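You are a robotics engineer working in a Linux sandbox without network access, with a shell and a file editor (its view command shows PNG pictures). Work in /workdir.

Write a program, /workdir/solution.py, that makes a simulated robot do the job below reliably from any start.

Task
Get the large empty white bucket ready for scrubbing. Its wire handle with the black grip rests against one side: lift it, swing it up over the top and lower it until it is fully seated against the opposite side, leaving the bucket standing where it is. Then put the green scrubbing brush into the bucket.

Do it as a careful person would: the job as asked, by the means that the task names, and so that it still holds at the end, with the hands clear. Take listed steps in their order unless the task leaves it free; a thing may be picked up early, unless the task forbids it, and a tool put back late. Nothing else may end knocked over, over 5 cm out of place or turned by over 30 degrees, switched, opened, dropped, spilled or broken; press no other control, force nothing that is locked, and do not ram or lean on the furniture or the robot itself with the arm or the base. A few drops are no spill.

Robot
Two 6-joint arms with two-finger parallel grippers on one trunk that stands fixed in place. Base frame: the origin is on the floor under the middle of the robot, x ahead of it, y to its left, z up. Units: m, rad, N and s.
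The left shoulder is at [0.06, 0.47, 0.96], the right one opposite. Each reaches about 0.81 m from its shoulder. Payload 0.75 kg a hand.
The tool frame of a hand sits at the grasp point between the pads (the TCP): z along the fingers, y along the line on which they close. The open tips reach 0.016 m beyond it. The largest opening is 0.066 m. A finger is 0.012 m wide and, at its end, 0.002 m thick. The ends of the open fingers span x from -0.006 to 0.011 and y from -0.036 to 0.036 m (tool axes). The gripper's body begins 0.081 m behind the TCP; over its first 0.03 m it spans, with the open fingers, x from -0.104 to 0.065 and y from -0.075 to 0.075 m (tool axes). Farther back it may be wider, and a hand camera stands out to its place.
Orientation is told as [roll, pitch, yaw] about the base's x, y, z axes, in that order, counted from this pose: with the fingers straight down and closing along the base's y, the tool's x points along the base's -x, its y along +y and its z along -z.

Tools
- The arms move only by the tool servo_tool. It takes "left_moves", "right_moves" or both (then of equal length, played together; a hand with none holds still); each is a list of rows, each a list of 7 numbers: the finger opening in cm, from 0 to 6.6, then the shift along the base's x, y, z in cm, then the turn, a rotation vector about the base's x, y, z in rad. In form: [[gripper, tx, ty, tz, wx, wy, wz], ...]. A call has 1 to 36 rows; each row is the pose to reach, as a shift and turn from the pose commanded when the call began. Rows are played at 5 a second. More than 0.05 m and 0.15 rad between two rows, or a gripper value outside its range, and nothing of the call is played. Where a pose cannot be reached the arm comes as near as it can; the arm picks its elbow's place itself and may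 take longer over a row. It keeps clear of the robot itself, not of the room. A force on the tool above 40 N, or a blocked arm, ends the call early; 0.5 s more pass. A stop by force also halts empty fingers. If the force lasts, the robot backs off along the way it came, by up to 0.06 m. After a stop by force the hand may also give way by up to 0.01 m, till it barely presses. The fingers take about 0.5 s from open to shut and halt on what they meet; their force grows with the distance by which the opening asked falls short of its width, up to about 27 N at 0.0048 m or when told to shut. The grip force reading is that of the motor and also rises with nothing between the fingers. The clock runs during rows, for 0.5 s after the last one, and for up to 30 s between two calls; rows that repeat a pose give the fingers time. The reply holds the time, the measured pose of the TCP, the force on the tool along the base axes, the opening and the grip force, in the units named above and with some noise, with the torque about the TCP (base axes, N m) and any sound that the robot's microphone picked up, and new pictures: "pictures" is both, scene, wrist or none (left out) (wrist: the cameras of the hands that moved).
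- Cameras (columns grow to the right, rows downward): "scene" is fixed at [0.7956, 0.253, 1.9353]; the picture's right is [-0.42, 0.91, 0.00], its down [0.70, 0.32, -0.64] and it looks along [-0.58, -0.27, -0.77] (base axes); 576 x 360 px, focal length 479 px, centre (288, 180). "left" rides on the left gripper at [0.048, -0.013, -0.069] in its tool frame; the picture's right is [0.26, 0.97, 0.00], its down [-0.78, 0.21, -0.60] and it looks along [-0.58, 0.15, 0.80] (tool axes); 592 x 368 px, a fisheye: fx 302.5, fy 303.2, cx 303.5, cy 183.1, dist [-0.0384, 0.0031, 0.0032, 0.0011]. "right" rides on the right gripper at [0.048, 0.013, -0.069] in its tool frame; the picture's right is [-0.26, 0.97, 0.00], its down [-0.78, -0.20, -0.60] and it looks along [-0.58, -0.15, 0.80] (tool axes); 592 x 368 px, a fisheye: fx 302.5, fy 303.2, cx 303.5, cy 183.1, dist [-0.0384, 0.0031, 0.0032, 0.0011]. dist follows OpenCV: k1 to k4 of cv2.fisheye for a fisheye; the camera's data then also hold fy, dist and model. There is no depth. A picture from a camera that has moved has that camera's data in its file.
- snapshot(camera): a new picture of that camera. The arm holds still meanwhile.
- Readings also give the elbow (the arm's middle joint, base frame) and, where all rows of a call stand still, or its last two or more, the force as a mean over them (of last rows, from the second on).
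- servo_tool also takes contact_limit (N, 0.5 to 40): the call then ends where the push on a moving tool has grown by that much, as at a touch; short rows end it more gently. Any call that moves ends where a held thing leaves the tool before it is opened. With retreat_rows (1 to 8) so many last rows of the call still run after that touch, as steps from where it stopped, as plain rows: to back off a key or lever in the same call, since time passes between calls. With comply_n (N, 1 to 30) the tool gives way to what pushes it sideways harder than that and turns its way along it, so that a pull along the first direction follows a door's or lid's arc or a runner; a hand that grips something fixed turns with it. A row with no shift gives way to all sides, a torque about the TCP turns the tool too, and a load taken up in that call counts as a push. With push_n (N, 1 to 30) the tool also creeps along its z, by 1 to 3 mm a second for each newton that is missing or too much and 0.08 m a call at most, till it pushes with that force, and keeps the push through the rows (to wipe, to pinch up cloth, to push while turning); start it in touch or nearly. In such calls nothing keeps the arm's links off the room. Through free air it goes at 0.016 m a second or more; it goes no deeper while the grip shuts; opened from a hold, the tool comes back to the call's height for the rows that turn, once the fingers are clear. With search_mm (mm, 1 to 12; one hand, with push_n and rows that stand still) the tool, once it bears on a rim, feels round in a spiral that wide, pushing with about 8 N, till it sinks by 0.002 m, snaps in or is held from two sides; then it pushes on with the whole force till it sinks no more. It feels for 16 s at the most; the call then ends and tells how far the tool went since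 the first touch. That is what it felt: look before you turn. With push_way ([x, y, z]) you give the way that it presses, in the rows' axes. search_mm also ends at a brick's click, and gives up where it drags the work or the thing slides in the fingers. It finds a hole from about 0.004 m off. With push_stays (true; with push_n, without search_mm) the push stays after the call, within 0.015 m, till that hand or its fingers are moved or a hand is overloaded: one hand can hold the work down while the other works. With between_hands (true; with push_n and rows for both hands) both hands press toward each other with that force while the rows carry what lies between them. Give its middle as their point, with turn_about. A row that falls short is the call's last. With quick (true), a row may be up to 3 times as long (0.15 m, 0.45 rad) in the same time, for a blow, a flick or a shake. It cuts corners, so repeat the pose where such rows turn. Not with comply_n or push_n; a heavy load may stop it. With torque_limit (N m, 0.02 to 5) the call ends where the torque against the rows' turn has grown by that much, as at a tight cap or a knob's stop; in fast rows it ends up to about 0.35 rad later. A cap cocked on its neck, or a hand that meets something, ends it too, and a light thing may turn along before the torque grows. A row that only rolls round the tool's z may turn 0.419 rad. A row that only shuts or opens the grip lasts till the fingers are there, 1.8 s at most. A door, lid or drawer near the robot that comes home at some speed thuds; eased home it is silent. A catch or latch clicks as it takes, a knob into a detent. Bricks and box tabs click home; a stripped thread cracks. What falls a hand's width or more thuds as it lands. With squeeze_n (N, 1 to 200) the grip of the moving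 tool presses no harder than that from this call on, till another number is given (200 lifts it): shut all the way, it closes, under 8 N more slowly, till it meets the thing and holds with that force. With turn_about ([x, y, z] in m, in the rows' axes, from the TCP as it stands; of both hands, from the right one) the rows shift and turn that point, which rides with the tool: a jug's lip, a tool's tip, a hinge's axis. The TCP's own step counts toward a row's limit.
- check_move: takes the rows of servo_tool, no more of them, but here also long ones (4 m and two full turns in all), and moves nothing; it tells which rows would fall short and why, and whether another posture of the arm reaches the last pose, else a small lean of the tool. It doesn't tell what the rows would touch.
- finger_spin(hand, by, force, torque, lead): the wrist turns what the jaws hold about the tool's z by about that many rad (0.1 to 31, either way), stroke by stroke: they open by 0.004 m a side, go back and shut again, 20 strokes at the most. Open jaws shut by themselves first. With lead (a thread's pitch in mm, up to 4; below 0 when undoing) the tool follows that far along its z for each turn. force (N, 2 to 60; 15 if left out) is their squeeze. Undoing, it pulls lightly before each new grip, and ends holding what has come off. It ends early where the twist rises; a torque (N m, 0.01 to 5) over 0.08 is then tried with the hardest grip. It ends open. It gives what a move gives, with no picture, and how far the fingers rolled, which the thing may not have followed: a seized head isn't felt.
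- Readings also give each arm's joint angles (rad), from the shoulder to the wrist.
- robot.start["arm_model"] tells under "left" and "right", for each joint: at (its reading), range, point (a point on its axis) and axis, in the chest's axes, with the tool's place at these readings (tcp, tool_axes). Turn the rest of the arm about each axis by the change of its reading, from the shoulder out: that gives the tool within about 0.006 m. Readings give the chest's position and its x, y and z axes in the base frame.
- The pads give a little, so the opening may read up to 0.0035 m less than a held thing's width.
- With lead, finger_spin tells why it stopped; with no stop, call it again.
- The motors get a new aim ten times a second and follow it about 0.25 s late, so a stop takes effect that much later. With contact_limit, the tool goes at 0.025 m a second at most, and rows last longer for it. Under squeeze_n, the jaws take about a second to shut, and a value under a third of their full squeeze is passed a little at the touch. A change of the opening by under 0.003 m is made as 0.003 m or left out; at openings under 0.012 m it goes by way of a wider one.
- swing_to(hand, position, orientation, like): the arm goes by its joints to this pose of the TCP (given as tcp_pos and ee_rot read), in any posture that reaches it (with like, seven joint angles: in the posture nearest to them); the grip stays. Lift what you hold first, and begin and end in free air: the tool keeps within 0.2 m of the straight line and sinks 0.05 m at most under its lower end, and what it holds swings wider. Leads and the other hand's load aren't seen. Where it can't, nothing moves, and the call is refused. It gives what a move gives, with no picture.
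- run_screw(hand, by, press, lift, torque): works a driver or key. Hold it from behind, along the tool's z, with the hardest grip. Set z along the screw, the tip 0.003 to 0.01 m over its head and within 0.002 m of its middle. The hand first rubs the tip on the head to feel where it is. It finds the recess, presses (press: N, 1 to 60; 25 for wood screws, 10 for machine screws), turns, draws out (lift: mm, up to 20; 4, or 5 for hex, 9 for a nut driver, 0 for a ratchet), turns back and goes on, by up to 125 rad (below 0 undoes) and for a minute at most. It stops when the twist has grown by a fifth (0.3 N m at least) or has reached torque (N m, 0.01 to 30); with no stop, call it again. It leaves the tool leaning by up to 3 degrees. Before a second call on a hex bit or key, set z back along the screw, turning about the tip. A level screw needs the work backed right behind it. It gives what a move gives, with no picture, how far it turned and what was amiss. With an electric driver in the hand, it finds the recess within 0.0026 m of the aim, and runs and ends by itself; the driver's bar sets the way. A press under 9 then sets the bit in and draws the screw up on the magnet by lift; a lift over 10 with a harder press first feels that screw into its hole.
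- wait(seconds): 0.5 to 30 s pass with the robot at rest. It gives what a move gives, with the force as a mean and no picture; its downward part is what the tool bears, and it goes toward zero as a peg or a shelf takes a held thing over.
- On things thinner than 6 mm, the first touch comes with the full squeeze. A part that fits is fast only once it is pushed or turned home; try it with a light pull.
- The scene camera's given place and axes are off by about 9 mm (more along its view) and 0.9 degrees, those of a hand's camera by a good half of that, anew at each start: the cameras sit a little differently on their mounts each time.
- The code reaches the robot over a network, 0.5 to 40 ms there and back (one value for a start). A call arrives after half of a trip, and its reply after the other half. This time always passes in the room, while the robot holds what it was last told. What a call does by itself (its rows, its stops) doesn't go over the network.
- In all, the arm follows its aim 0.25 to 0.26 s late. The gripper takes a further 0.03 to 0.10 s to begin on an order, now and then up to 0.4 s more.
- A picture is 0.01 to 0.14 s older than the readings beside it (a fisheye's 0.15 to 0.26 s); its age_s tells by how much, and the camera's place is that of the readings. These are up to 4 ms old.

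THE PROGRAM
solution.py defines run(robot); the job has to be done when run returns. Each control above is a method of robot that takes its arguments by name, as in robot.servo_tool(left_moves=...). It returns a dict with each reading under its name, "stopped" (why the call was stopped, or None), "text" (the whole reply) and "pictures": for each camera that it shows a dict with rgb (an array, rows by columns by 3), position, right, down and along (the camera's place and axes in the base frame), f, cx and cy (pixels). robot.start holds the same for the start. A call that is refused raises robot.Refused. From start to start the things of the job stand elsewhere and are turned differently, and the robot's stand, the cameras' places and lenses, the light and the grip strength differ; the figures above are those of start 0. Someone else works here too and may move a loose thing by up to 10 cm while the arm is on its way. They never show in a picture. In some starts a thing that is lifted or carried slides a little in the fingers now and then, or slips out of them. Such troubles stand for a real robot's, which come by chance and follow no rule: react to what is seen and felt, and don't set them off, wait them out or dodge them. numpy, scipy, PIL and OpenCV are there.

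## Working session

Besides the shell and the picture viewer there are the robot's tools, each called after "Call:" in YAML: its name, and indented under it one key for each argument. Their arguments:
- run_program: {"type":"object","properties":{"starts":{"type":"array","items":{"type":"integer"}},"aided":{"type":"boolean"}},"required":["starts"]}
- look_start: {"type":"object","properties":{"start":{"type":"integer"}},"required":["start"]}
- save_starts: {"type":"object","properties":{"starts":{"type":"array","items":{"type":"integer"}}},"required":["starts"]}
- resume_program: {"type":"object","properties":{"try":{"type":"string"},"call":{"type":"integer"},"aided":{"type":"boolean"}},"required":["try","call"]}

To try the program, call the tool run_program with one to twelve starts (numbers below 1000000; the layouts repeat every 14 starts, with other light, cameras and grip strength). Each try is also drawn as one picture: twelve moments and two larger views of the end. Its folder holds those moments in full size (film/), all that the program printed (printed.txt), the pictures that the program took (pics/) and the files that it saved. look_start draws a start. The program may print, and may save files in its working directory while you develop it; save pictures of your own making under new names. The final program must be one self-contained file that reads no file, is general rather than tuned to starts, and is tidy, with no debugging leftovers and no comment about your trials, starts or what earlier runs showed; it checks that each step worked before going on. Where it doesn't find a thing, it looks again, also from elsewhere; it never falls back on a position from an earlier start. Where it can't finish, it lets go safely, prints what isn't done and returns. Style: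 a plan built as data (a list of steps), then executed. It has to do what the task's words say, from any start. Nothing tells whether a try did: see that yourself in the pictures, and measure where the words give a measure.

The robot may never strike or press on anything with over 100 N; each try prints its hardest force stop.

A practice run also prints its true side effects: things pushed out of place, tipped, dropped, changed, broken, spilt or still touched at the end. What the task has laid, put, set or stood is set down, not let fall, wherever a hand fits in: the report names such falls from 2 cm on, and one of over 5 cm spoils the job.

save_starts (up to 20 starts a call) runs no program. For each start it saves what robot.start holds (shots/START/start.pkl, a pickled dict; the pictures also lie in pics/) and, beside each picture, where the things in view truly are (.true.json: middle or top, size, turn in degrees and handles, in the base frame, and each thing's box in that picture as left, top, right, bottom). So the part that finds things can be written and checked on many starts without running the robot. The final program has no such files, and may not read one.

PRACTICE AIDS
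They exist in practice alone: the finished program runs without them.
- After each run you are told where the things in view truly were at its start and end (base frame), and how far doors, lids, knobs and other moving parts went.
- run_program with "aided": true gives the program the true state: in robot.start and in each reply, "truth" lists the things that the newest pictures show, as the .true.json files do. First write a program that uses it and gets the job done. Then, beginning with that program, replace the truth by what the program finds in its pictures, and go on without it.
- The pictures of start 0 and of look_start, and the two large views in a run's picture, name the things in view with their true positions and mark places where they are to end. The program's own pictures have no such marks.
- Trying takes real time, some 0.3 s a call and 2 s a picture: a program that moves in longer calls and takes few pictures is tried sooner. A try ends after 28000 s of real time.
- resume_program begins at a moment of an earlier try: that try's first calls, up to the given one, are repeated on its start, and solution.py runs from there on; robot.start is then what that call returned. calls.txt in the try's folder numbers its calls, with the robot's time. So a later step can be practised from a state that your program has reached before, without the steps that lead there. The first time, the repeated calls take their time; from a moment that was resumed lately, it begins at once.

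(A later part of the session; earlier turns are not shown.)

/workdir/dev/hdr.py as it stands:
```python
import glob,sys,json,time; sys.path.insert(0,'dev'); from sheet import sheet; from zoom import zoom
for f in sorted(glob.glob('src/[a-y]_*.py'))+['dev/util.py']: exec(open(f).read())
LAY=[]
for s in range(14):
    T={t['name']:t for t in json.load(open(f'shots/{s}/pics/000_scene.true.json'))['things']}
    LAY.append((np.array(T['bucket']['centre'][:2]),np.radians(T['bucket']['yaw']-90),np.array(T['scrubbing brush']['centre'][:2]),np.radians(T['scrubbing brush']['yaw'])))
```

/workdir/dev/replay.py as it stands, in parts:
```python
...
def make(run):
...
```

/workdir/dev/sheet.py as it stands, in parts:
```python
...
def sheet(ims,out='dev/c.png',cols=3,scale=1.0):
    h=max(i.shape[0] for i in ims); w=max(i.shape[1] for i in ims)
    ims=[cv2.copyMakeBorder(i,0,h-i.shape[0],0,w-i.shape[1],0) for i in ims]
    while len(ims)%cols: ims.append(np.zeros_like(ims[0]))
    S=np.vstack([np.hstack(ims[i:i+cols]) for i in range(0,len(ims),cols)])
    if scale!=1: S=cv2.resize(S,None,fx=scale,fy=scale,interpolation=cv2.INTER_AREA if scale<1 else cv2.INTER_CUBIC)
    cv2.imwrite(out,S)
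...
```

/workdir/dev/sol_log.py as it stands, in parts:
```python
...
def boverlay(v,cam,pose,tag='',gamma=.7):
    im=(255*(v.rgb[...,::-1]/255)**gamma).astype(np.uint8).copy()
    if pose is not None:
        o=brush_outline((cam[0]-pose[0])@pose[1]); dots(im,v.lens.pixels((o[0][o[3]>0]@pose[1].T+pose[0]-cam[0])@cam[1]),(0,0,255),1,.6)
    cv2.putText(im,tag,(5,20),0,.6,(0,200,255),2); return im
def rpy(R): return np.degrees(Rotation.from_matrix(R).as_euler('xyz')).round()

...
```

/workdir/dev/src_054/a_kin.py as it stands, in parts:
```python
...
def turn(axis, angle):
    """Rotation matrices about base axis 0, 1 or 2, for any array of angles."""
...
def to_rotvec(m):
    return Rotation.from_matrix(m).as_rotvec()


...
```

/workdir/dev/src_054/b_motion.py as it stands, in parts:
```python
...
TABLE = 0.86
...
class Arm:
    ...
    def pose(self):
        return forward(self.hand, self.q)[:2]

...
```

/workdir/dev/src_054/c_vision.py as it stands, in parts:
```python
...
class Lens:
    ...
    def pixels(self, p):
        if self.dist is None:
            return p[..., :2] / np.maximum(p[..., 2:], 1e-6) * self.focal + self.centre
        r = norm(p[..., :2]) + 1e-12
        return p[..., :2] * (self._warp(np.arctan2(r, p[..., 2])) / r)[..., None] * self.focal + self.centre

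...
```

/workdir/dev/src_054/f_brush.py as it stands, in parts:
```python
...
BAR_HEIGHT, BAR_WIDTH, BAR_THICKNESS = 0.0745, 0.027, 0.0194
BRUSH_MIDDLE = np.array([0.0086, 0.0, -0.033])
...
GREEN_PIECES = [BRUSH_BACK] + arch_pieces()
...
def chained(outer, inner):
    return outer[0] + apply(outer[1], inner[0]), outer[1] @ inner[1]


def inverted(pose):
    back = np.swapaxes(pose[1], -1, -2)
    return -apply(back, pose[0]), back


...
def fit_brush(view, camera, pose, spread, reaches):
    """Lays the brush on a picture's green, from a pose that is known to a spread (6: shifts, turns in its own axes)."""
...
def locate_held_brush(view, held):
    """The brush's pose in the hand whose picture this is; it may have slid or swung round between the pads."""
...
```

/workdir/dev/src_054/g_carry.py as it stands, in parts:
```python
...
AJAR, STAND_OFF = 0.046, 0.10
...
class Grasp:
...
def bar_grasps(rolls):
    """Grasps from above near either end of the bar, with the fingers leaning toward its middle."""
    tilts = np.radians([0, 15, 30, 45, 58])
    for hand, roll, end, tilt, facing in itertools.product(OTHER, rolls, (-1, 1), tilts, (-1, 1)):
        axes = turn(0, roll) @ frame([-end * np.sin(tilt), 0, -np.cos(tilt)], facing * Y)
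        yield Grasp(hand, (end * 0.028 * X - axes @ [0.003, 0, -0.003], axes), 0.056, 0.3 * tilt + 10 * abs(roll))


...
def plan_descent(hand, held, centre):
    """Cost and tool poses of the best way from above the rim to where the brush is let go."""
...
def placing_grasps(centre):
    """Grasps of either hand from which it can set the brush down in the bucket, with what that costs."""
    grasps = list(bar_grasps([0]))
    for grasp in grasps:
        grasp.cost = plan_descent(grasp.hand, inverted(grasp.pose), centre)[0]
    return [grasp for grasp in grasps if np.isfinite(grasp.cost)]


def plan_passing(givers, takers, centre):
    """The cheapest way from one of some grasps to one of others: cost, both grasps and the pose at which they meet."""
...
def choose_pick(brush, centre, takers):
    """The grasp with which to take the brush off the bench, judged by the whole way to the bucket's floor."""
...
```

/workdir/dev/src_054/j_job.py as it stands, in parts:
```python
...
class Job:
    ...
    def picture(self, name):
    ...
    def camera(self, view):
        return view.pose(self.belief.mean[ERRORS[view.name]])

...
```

```bash
cd /workdir && cat dev/util.py dev/wrap.py dev/tail.py; cat dev/held.py | head -40; cat dev/x1.py dev/x2.py dev/x3.py
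```

```text
import pickle
np.set_printoptions(suppress=True,linewidth=200,precision=3)
def truth(r,name):
    t=r['truth']; t=t['things'] if isinstance(t,dict) else t
    t=[x for x in t if x['name']==name]
    return t[0] if t else None
def dots(im,uv,col=(255,0,0),k=1,r=1):
    for u in uv:
        if abs(u).max()<3000: cv2.circle(im,(int((u[0]+.5)*k*8-4),int((u[1]+.5)*k*8-4)),int(r*8),col,-1,cv2.LINE_AA,3)
def dumpview(v): return vars(v)|{'lens':vars(v.lens),'tones':0,'green':0,'is_green':0}
def loadview(d):
    v=View.__new__(View); v.__dict__.update(d); v.lens=Lens.__new__(Lens); v.lens.__dict__.update(d['lens']); v.tones=even_tones(v.rgb); v.green,v.is_green=greenness(v.rgb); return v
def look_q(A,eye,target,cl,mount):
    a=unit(target-eye); best=None
    F=frame(a,np.array([.45,.89,.3]))@turn(2,np.arange(0,6.28,.1))@turn(0,-.25); R=F@mount[1].T; p=eye-R@mount[0]
    for flip in (1,-1):
        q,room=inverse(A.hand,p,R,flip); ok=(room>.1)&(cl(q)>.02)
        for x in q[ok]:
            c=abs(x-A.q).sum()+2*(flip<0)
            if best is None or c<best[0]: best=c,x
def loadpic(f):
    import json
    d=json.load(open(f[:-4]+'.json')); d['rgb']=cv2.imread(f)[...,::-1].copy(); return d
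def overlay(v,B,tag='',gamma=.7):
    x=B.mean[np.r_[ERRORS[v.name],18:22]]; eye=(v.pose(x[:6])[0]-[x[6],x[7],TABLE])@turn(2,x[8]); o=bucket_outline(eye,x[9])
    im=(255*(v.rgb[...,::-1]/255)**gamma).astype(np.uint8).copy(); dots(im,v.pixels(x[:6],posed(o[0][o[3]>0],x[9])@turn(2,x[8]).T+[x[6],x[7],TABLE]),(0,0,255),1,.6); cv2.putText(im,tag,(5,20),0,.6,(0,200,0),2); return im
def boverlay(v,cam,pose,tag='',gamma=.7):
    im=(255*(v.rgb[...,::-1]/255)**gamma).astype(np.uint8).copy()
    if pose is not None:
        o=brush_outline((cam[0]-pose[0])@pose[1]); dots(im,v.lens.pixels((o[0][o[3]>0]@pose[1].T+pose[0]-cam[0])@cam[1]),(0,0,255),1,.6)
    cv2.putText(im,tag,(5,20),0,.6,(0,200,255),2); return im
def rpy(R): return np.degrees(Rotation.from_matrix(R).as_euler('xyz')).round()

LOG=[]; LAST={}
class Spy:
    def __init__(s,robot): s._r=robot; s.start=robot.start; s.Refused=robot.Refused; LAST['r']=robot.start
    def __getattr__(s,k):
        def f(**kw):
            r=getattr(s._r,k)(**kw); LAST['r']=r; LAST['t']=r.get('time',LAST.get('t'))
            if r.get('stopped') or 'out of reach' in r['text']: print('   !!',k,r['stopped'],[l for l in r['text'].split('\n') if 'reach' in l][:2])
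            return r
        return f
def tr():
    r=LAST['r']
    if 'truth' not in r: return ''
    hd,bk=truth(r,'bucket handle'),truth(r,'bucket')
    return (' | psi %.2f'%np.radians(90-hd['now']) if hd else '')+(' %s %.0f t%d'%(bk['centre'][:2],(bk['yaw']-90)%360,bk['tilt']) if bk else '')
_pic=Job.picture
def picture(s,name):
    v=_pic(s,name); LAST['v']=v; LOG.append((dumpview(v),copy.deepcopy(vars(s.belief)),LAST['r'].get('truth'),LAST.get('step'))); return v
Job.picture=picture
_seeing=Belief.seeing
def tipr(s,hand):
    B=s.belief; A=s.arms[hand]; p,R=A.pose; T=np.array([p+R@[xx,y*A.opening/2,.016] for y in (1,-1) for xx in(-.001,.004,.0088)])-[*B.centre,TABLE]; T=T[np.argsort(T[:,2])][:3]
    return 'r %.1f z %.1f'%(norm(T-HINGE_HEIGHT*Z).min()*1000,T[1,2]*1000)
def report(s,tag,pre=''):
    v=LAST['v']; B=s.belief; cv2.imwrite('fit%02d.jpg'%(len(LOG)-1),overlay(v,B,'        '+tag)); tips=''
    if v.name!='scene':
        tips=pre+' > '+tipr(s,v.name)
    print('%2d %-7s q %.2f'%(len(LOG)-1,tag,B.quality),v.name[0],(B.mean[ERRORS[v.name]]*1000).round(),tips,'psi %.2f'%B.mean[HANDLE],B.centre,'%.0f'%(np.degrees(B.mean[HEADING])%360),tr())
_look=Job.look_at_bucket
def look(s,*a,**k):
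    pre=tipr(s,a[0])
    try: _look(s,*a,**k)
    except Trouble: report(s,'UNSEEN'); raise
    report(s,'look',pre)
Job.look_at_bucket=look
_or=orient_bucket
def orient_bucket(*a):
    b,lead=_or(*a); print('   orient q %.2f lead %.0f'%(b.quality,lead)); return b,lead
def savelog(): pickle.dump(LOG,open('log.pkl','wb'))
def trb():
    r=LAST['r']
    if 'truth' not in r: return ''
    b=truth(r,'scrubbing brush')
    return ' | brush %s yaw %.0f tilt %d low %.3f'%(b['centre'],b['yaw'],b['tilt'],b['foot_top_z'][0]) if b else ''
def say(s,view,cam,pose,held,q,before):
    A=s.arms[view.name]; d=chained(inverted(before),pose); W=chained(A.pose,pose) if held else pose
    cv2.imwrite('fit%02d.jpg'%(len(LOG)-1),boverlay(view,cam,pose,'        '+('held' if held else 'brush')))
    print('%2d %-5s q %.2f'%(len(LOG)-1,'held' if held else 'brush',q),view.name[0],'d',(d[0]*1000).round(),rpy(d[1]),'at',W[0]+W[1]@BRUSH_MIDDLE,rpy(W[1]),'gap %.4f'%A.opening,trb())
_fb=fit_brush
def fit_brush(*a):
    S=_fb(*a); LAST.setdefault('fits',[]).append(S); return S
_lhb=locate_held_brush
def locate_held_brush(view,held):
    S=_lhb(view,held); say(LAST['J'],view,view.mount,S.pose,True,S.quality,held); return S
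_lab=Job.look_at_brush
def look_at_brush(s,hand,*a,**k):
    LAST['fits']=[]; before=s.brush
    try: return _lab(s,hand,*a,**k)
    finally:
        S=max(LAST['fits'],key=lambda f:f.support); say(s,LAST['v'],s.camera(LAST['v']),S.pose,False,S.quality,before)
Job.look_at_brush=look_at_brush
_lb=locate_brush
def locate_brush(view,cam):
    S=_lb(view,cam); cv2.imwrite('fit%02d.jpg'%(len(LOG)-1),boverlay(view,cam,S and S.pose,'        locate'))
    print('%2d locate '%(len(LOG)-1),S and ('q %.2f'%S.quality,S.pose[0]+S.pose[1]@BRUSH_MIDDLE,rpy(S.pose[1])),trb()); return S
def desc(g):
    z=g.pose[1][:,2]; end=np.sign(g.pose[0][0]); return '%s end%+d t%.0f cam-%s roll %.0f'%(g.hand[0],end,np.degrees(np.arcsin(abs(z[0]))),'out' if g.pose[1][0,0]*end>0 else 'in',np.degrees(np.arctan2(z[1],-z[2])))
_tb=Job.take_brush
def take_brush(s,g): print('   take',desc(g)); _tb(s,g)
Job.take_brush=take_brush

_init=Job.__init__
def init(s,robot): _init(s,Spy(robot)); LAST['J']=s
Job.__init__=init
_fbk=Job.find_bucket
def fbk(s): _fbk(s); report(s,'found')
Job.find_bucket=fbk
_rh=recover_handle
def recover_handle(*a):
    b,lead=_rh(*a); print('   recover q %.2f lead %.0f psi %.2f'%(b.quality,lead,b.mean[HANDLE])); return b,lead
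_cs=choose_swing
def choose_swing(b,h):
    w=_cs(b,h); print('   swing',w.hand,w.side,w.flip,w.place,w.first_slant,w.last_slant,[round(float(m[1]),2) for m in LAST['J'].mounts.values()]); return w
import sys,io
_attempt=attempt
def attempt(job,what,action):
    LAST['step']=what; print('==',what,LAST.get('t')); return _attempt(job,what,action)
_run=run
def run(robot):
    out=sys.stdout; sys.stdout=buf=io.StringIO()
    try: _run(robot)
    finally:
        sys.stdout=out; savelog(); open('log.txt','w').write(buf.getvalue())
        for l in buf.getvalue().split('\n'):
            if any(k in l for k in ('Could','Done','Not done','!!','take l','take r','swing l','swing r')): print(l[:190])
exec(open('dev/hdr.py').read())
import pickle,re
ims=[]
for run in sys.argv[1:]:
    L=pickle.load(open(f'runs/{run}/log.pkl','rb')); held=None; last=-1
    for l in open(f'runs/{run}/log.txt'):
        m=re.match(r'\s+take (.) end([+-]1) t(\d+) cam-(\w+)',l)
        if m:
            hand={'l':'left','r':'right'}[m[1]]
            for g in all_grasps(hand,[0]):
                z=g.pose[1][:,2]; end=np.sign(g.pose[0][0])
                if (end,round(np.degrees(np.arcsin(abs(z[0])))),'out' if g.pose[1][0,0]*end>0 else 'in')==(int(m[2]),int(m[3]),m[4]): held=inverted(g.pose)
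        m=re.match(r'\s*(\d+) held\s+q (\S+)',l)
        if m and int(m[1])!=last:
            last=int(m[1]); v=loadview(L[last][0]); t0=time.time(); S=locate_held_brush(v,held); d=chained(inverted(held),S.pose)
            print(run,last,'was',m[2],'q %.2f s %.0f'%(S.quality,S.support),(d[0]*1000).round(),rpy(d[1]),'%.1fs'%(time.time()-t0)); 
            if norm(rpy(d[1]))>8 or S.quality<.45: ims.append(boverlay(v,v.mount,S.pose,run+' %d'%last))
            if S.quality>.33: held=S.pose
if ims: sheet(ims)

_best=best
def best(bs):
    bs=list(bs)
    if sys._getframe(1).f_code.co_name=='look_at_bucket':
        print('   hyp',' '.join('[psi %.2f s %.1f q %.2f]'%(b.mean[HANDLE],b.support,b.quality) for b in bs))
    return _best(bs)

del PLAN[2:6]; Job.handle_is_down=lambda s:True
DROPS=[0]
def pick_and_drop(s):
    Job.pick_up_brush(s)
    if DROPS[0]>=2: return
    rng=np.random.default_rng(); c=s.belief.centre; g=Grasp(s.holder,inverted(s.held),AJAR); A=s.arms[s.holder]; cl=s.clearance(s.holder)
    top=abs(g.pose[1][2,2])>.3 and g.pose[0][2]>-.03
    for _ in range(3000):
        R=turn(2,rng.uniform(0,6.3))@turn(0,rng.choice([-1,1])*(2.0 if top else 1.8)); p=np.array([rng.uniform(c[0]-.04,.52),rng.uniform(c[1]+.22,min(c[1]+.45,.38)),TABLE+(rng.uniform(.09,.15) if top else .055)])
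        q,room=inverse(g.hand,*g.tool((p-R@BRUSH_MIDDLE,R)),1)
        if room>.2 and cl(q)>.012: break
    else: return
    DROPS[0]+=1; s.go_to(g.hand,q); A.grip(OPEN); tcp,ax=A.pose; A.move(tcp-.05*ax[:,2]+.02*Z,ax); raise Trouble('INJECTED drop')
for st in PLAN:
    if st.what=='pick up the brush': st.action=pick_and_drop

del PLAN[2:6]; Job.handle_is_down=lambda s:True
_bg=bar_grasps
def bar_grasps(rolls): return _bg(rolls[1:] or rolls)
```

```bash
cd /workdir && cat > dev/r7010.py <<'EOF'
exec(open('dev/replay.py').read().split("_best=best")[0])
J,show=make('054_start7010')
print([m[1] for m in J.mounts.values()])
c=np.array([.405,-.015]); 
brush=(np.array([.343,.272,TABLE+BAR_HEIGHT])-turn(2,np.radians(152))@[.0086,0,0],turn(2,np.radians(152)))
tk=placing_grasps(c); g=choose_pick(brush,c,tk); print(g.hand,g.pose[0],rpy(g.pose[1]),g.cost)
held=inverted(g.pose); ims=[]
for n in ('100','104','106','110','113','119'):
    show(n+'_left'); J.arms['left'].reading['left_finger_gap']=.0223; v=J.picture('left')
    S=locate_held_brush(v,held); d=chained(g.pose,S.pose); W=chained(J.arms['left'].pose,S.pose)
    print(n,'q %.2f s %.0f'%(S.quality,S.support),'tcp in brush',(inverted(S.pose)[0]*1000).round(),rpy(d[1]),'world',W[0]+W[1]@BRUSH_MIDDLE,'tilt %.0f'%np.degrees(np.arccos(W[1][2,2])))
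    ims.append(boverlay(v,v.mount,S.pose,n))
    if S.quality>.33: held=S.pose
    cost,p=plan_descent('left',held,c); print('   descent %.2f'%cost, p and (p[0][-1], np.degrees(np.arccos((p[1][-1]@held[1])[2,2]))), 'pass %.2f'%plan_passing([Grasp('left',inverted(held),AJAR)],tk,c)[0])
sheet(ims,cols=3,scale=.85)
EOF
python3 dev/r7010.py
```

```text
[np.float64(0.9053108859053339), np.float64(0.7788410211515167)]
left [-0.031 -0.    -0.003] [180.   0.   0.] 0.015425867384526198
100 q 0.69 s 11 tcp in brush [-31.   0.  -3.] [-1.  1. -1.] world [0.344 0.272 0.953] tilt 0
   descent 5.59 (array([ 0.406, -0.017,  0.979]), np.float64(24.82059604587056)) pass 7.84
104 q 0.19 s -5 tcp in brush [-33.   1.   1.] [-1. -5. -9.] world [0.361 0.056 1.232] tilt 43
   descent 5.59 (array([ 0.406, -0.017,  0.979]), np.float64(24.82059604587056)) pass 7.84
106 q 0.17 s -4 tcp in brush [-31.  -1.  -3.] [-4.  1. -7.] world [0.361 0.051 1.237] tilt 50
   descent 5.59 (array([ 0.406, -0.017,  0.979]), np.float64(24.82059604587056)) pass 7.84
110 q 0.28 s -2 tcp in brush [-34.  -0.   2.] [-3. -1. -8.] world [0.382 0.027 1.132] tilt 36
   descent 5.59 (array([ 0.406, -0.017,  0.979]), np.float64(24.82059604587056)) pass 7.84
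113 q 0.28 s -3 tcp in brush [-35.   1.   1.] [-2. -0. -8.] world [0.382 0.028 1.132] tilt 36
   descent 5.59 (array([ 0.406, -0.017,  0.979]), np.float64(24.82059604587056)) pass 7.84
119 q 0.11 s -10 tcp in brush [-30.  -1.  -2.] [14.  2.  1.] world [ 0.384 -0.003  0.933] tilt 30
   descent 5.59 (array([ 0.406, -0.017,  0.979]), np.float64(24.82059604587056)) pass 7.84
```

View /workdir/dev/c.png

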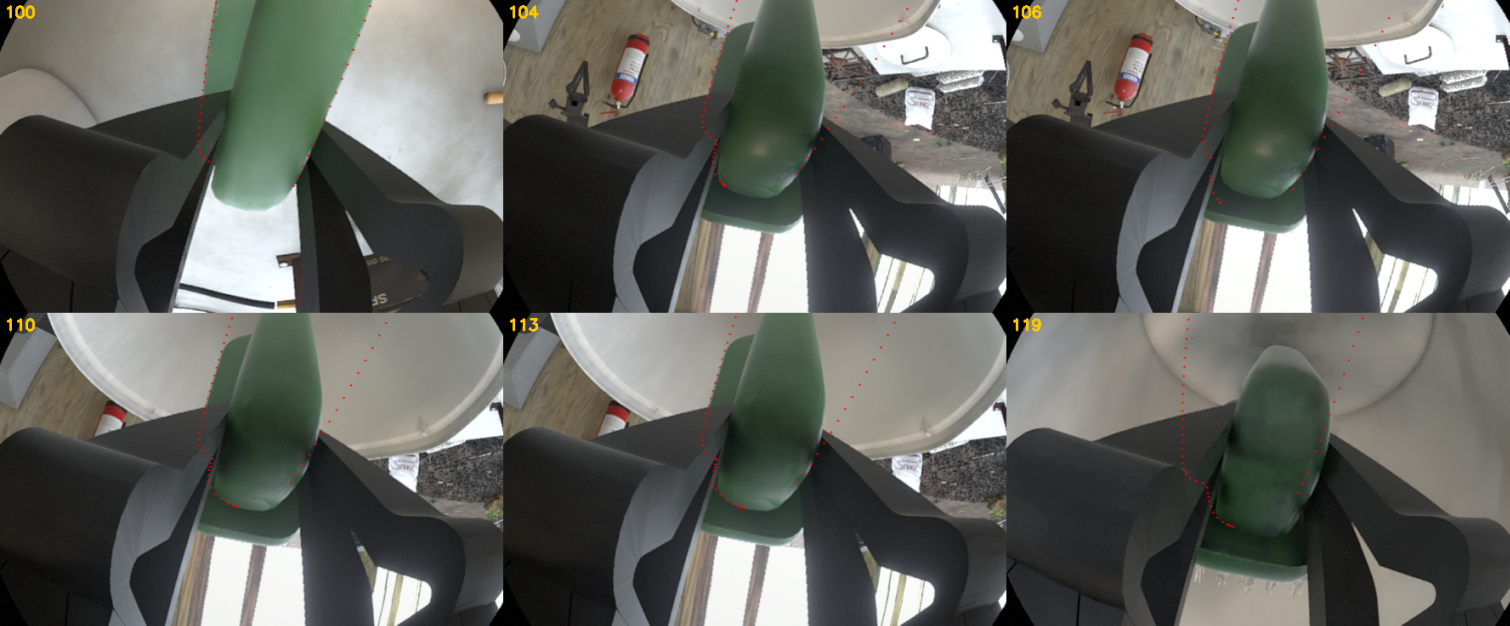

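```bash
cd /workdir && cat > dev/r7010b.py <<'EOF'
exec(open('dev/replay.py').read().split("_best=best")[0])
J,show=make('054_start7010')
g=[g for g in bar_grasps([0]) if g.hand=='left' and g.pose[0][0]<0 and abs(g.pose[1][2,2])>.99 and g.pose[1][0,0]>0][0]
held=inverted(g.pose); ims=[]
def overlap(view,camera,pose):
    drawn=np.zeros(view.is_green.shape,np.uint8)
    for piece in GREEN_PIECES:
        px=view.lens.pixels((piece@pose[1].T+pose[0]-camera[0])@camera[1])
        cv2.fillConvexPoly(drawn,cv2.convexHull(px.round().astype(np.int32)),1)
    seen=view.blind<.5; drawn=drawn[seen]>0; green=view.is_green[seen]
    return (drawn&green).sum()/max((drawn|green).sum(),1)
for n in ('100','104','106','110','113','119'):
    show(n+'_left'); J.arms['left'].reading['left_finger_gap']=.0223; v=J.picture('left'); out=[]
    t0=time.time()
    for a in np.arange(-2.1,2.2,.3):
        S=fit_brush(v,v.mount,chained((0*X,turn(1,a)),held),[.005]*3+[.12]*3,(50,25,12,6,3)); out.append((S,a,overlap(v,v.mount,S.pose)))
    print(n,'%.1fs'%(time.time()-t0))
    for S,a,o in sorted(out,key=lambda t:-t[0].support)[:5]:
        d=chained(g.pose,S.pose); print('    a %.1f q %.2f s %.1f iou %.2f'%(a,S.quality,S.support,o),(inverted(S.pose)[0]*1000).round(),np.degrees(to_rotvec(d[1])).round())
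    S=max(out,key=lambda t:t[0].support+30*t[2])[0]
    im=boverlay(v,v.mount,S.pose,n); cs,_=cv2.findContours((v.blind>.5).astype(np.uint8),cv2.RETR_LIST,cv2.CHAIN_APPROX_NONE); cv2.drawContours(im,cs,-1,(255,100,0),1)
    cs,_=cv2.findContours(v.is_green.astype(np.uint8),cv2.RETR_LIST,cv2.CHAIN_APPROX_NONE); cv2.drawContours(im,cs,-1,(0,255,255),1); ims.append(im)
sheet(ims,cols=3,scale=.85)
EOF
python3 dev/r7010b.py
```

```text
100 0.4s
    a 0.0 q 0.69 s 11.2 iou 0.93 [-31.   0.  -3.] [-1.  1. -1.]
    a -0.3 q 0.67 s 8.6 iou 0.94 [-29.   1.  -1.] [ 1.  2. -1.]
    a -0.6 q 0.47 s 6.4 iou 0.87 [-41.  -1.  -2.] [-8. 29. -7.]
    a 0.9 q 0.53 s 5.1 iou 0.44 [-26.   1. -11.] [  1. -39.  -7.]
    a 0.3 q 0.55 s 4.3 iou 0.90 [-30.  -1.  -7.] [-4.  0. -1.]
104 0.4s
    a -1.2 q 0.35 s 0.9 iou 0.76 [-41.   6.  -4.] [ 3. 63.  1.]
    a -0.9 q 0.33 s 0.7 iou 0.68 [-30.   3. -11.] [-4. 62.  6.]
    a -1.8 q 0.02 s -2.4 iou 0.32 [-31.  -0.  -3.] [ -1. 102.  -1.]
    a 0.9 q 0.17 s -2.7 iou 0.28 [-31.  -0.   1.] [ -1. -50.   2.]
    a 0.3 q 0.20 s -5.4 iou 0.49 [-31.  -0.  -3.] [ -3. -19. -11.]
106 0.4s
    a -0.9 q 0.33 s 0.8 iou 0.67 [-29.   3. -11.] [-4. 61.  6.]
    a -1.2 q 0.34 s -0.1 iou 0.77 [-40.   8.  -0.] [ 2. 61.  3.]
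    a -1.8 q 0.02 s -2.7 iou 0.31 [-31.  -1.  -2.] [  0. 103.  -0.]
    a 0.6 q 0.25 s -3.9 iou 0.39 [-32.  -0.  -5.] [ -4. -31. -11.]
    a -0.6 q 0.23 s -5.1 iou 0.81 [-36.   3.  -1.] [-1. 38.  3.]
110 0.4s
    a -1.2 q 0.44 s 5.3 iou 0.80 [-45.   3. -10.] [-1. 66.  1.]
    a -0.9 q 0.32 s 0.1 iou 0.71 [-32.   4.  -9.] [-4. 61.  6.]
    a 0.6 q 0.35 s -0.8 iou 0.38 [-27.   0.  -6.] [ -4. -32. -12.]
    a 0.3 q 0.28 s -2.2 iou 0.54 [-31.  -1.  -3.] [ -4. -16. -10.]
    a -1.8 q 0.01 s -2.4 iou 0.31 [-31.  -0.  -3.] [ -0. 103.  -0.]
113 0.4s
    a -1.2 q 0.43 s 5.1 iou 0.80 [-45.   3.  -9.] [-0. 66.  1.]
    a -0.9 q 0.30 s -0.9 iou 0.71 [-28.   5.  -5.] [-3. 59.  7.]
    a 0.6 q 0.32 s -1.3 iou 0.38 [-29.   0.  -6.] [ -3. -32. -12.]
    a -1.8 q 0.01 s -2.5 iou 0.32 [-31.   1.  -5.] [  0. 104.   1.]
    a 0.3 q 0.27 s -2.5 iou 0.55 [-31.  -1.  -3.] [ -5. -16. -10.]
119 0.5s
    a -1.8 q 0.08 s -2.4 iou 0.61 [-31.   2.  -6.] [  0. 103.   0.]
    a -1.5 q 0.23 s -2.9 iou 0.68 [-31.  -0.  -7.] [-0. 86. -3.]
    a -1.2 q 0.32 s -6.8 iou 0.83 [-43.   9.  11.] [-6. 65. -1.]
    a 0.3 q 0.12 s -8.8 iou 0.32 [-32.   5.  -1.] [-11. -18.  -5.]
    a 0.6 q 0.13 s -11.0 iou 0.22 [-31.   6.  -3.] [ -9. -32.  -8.]
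```

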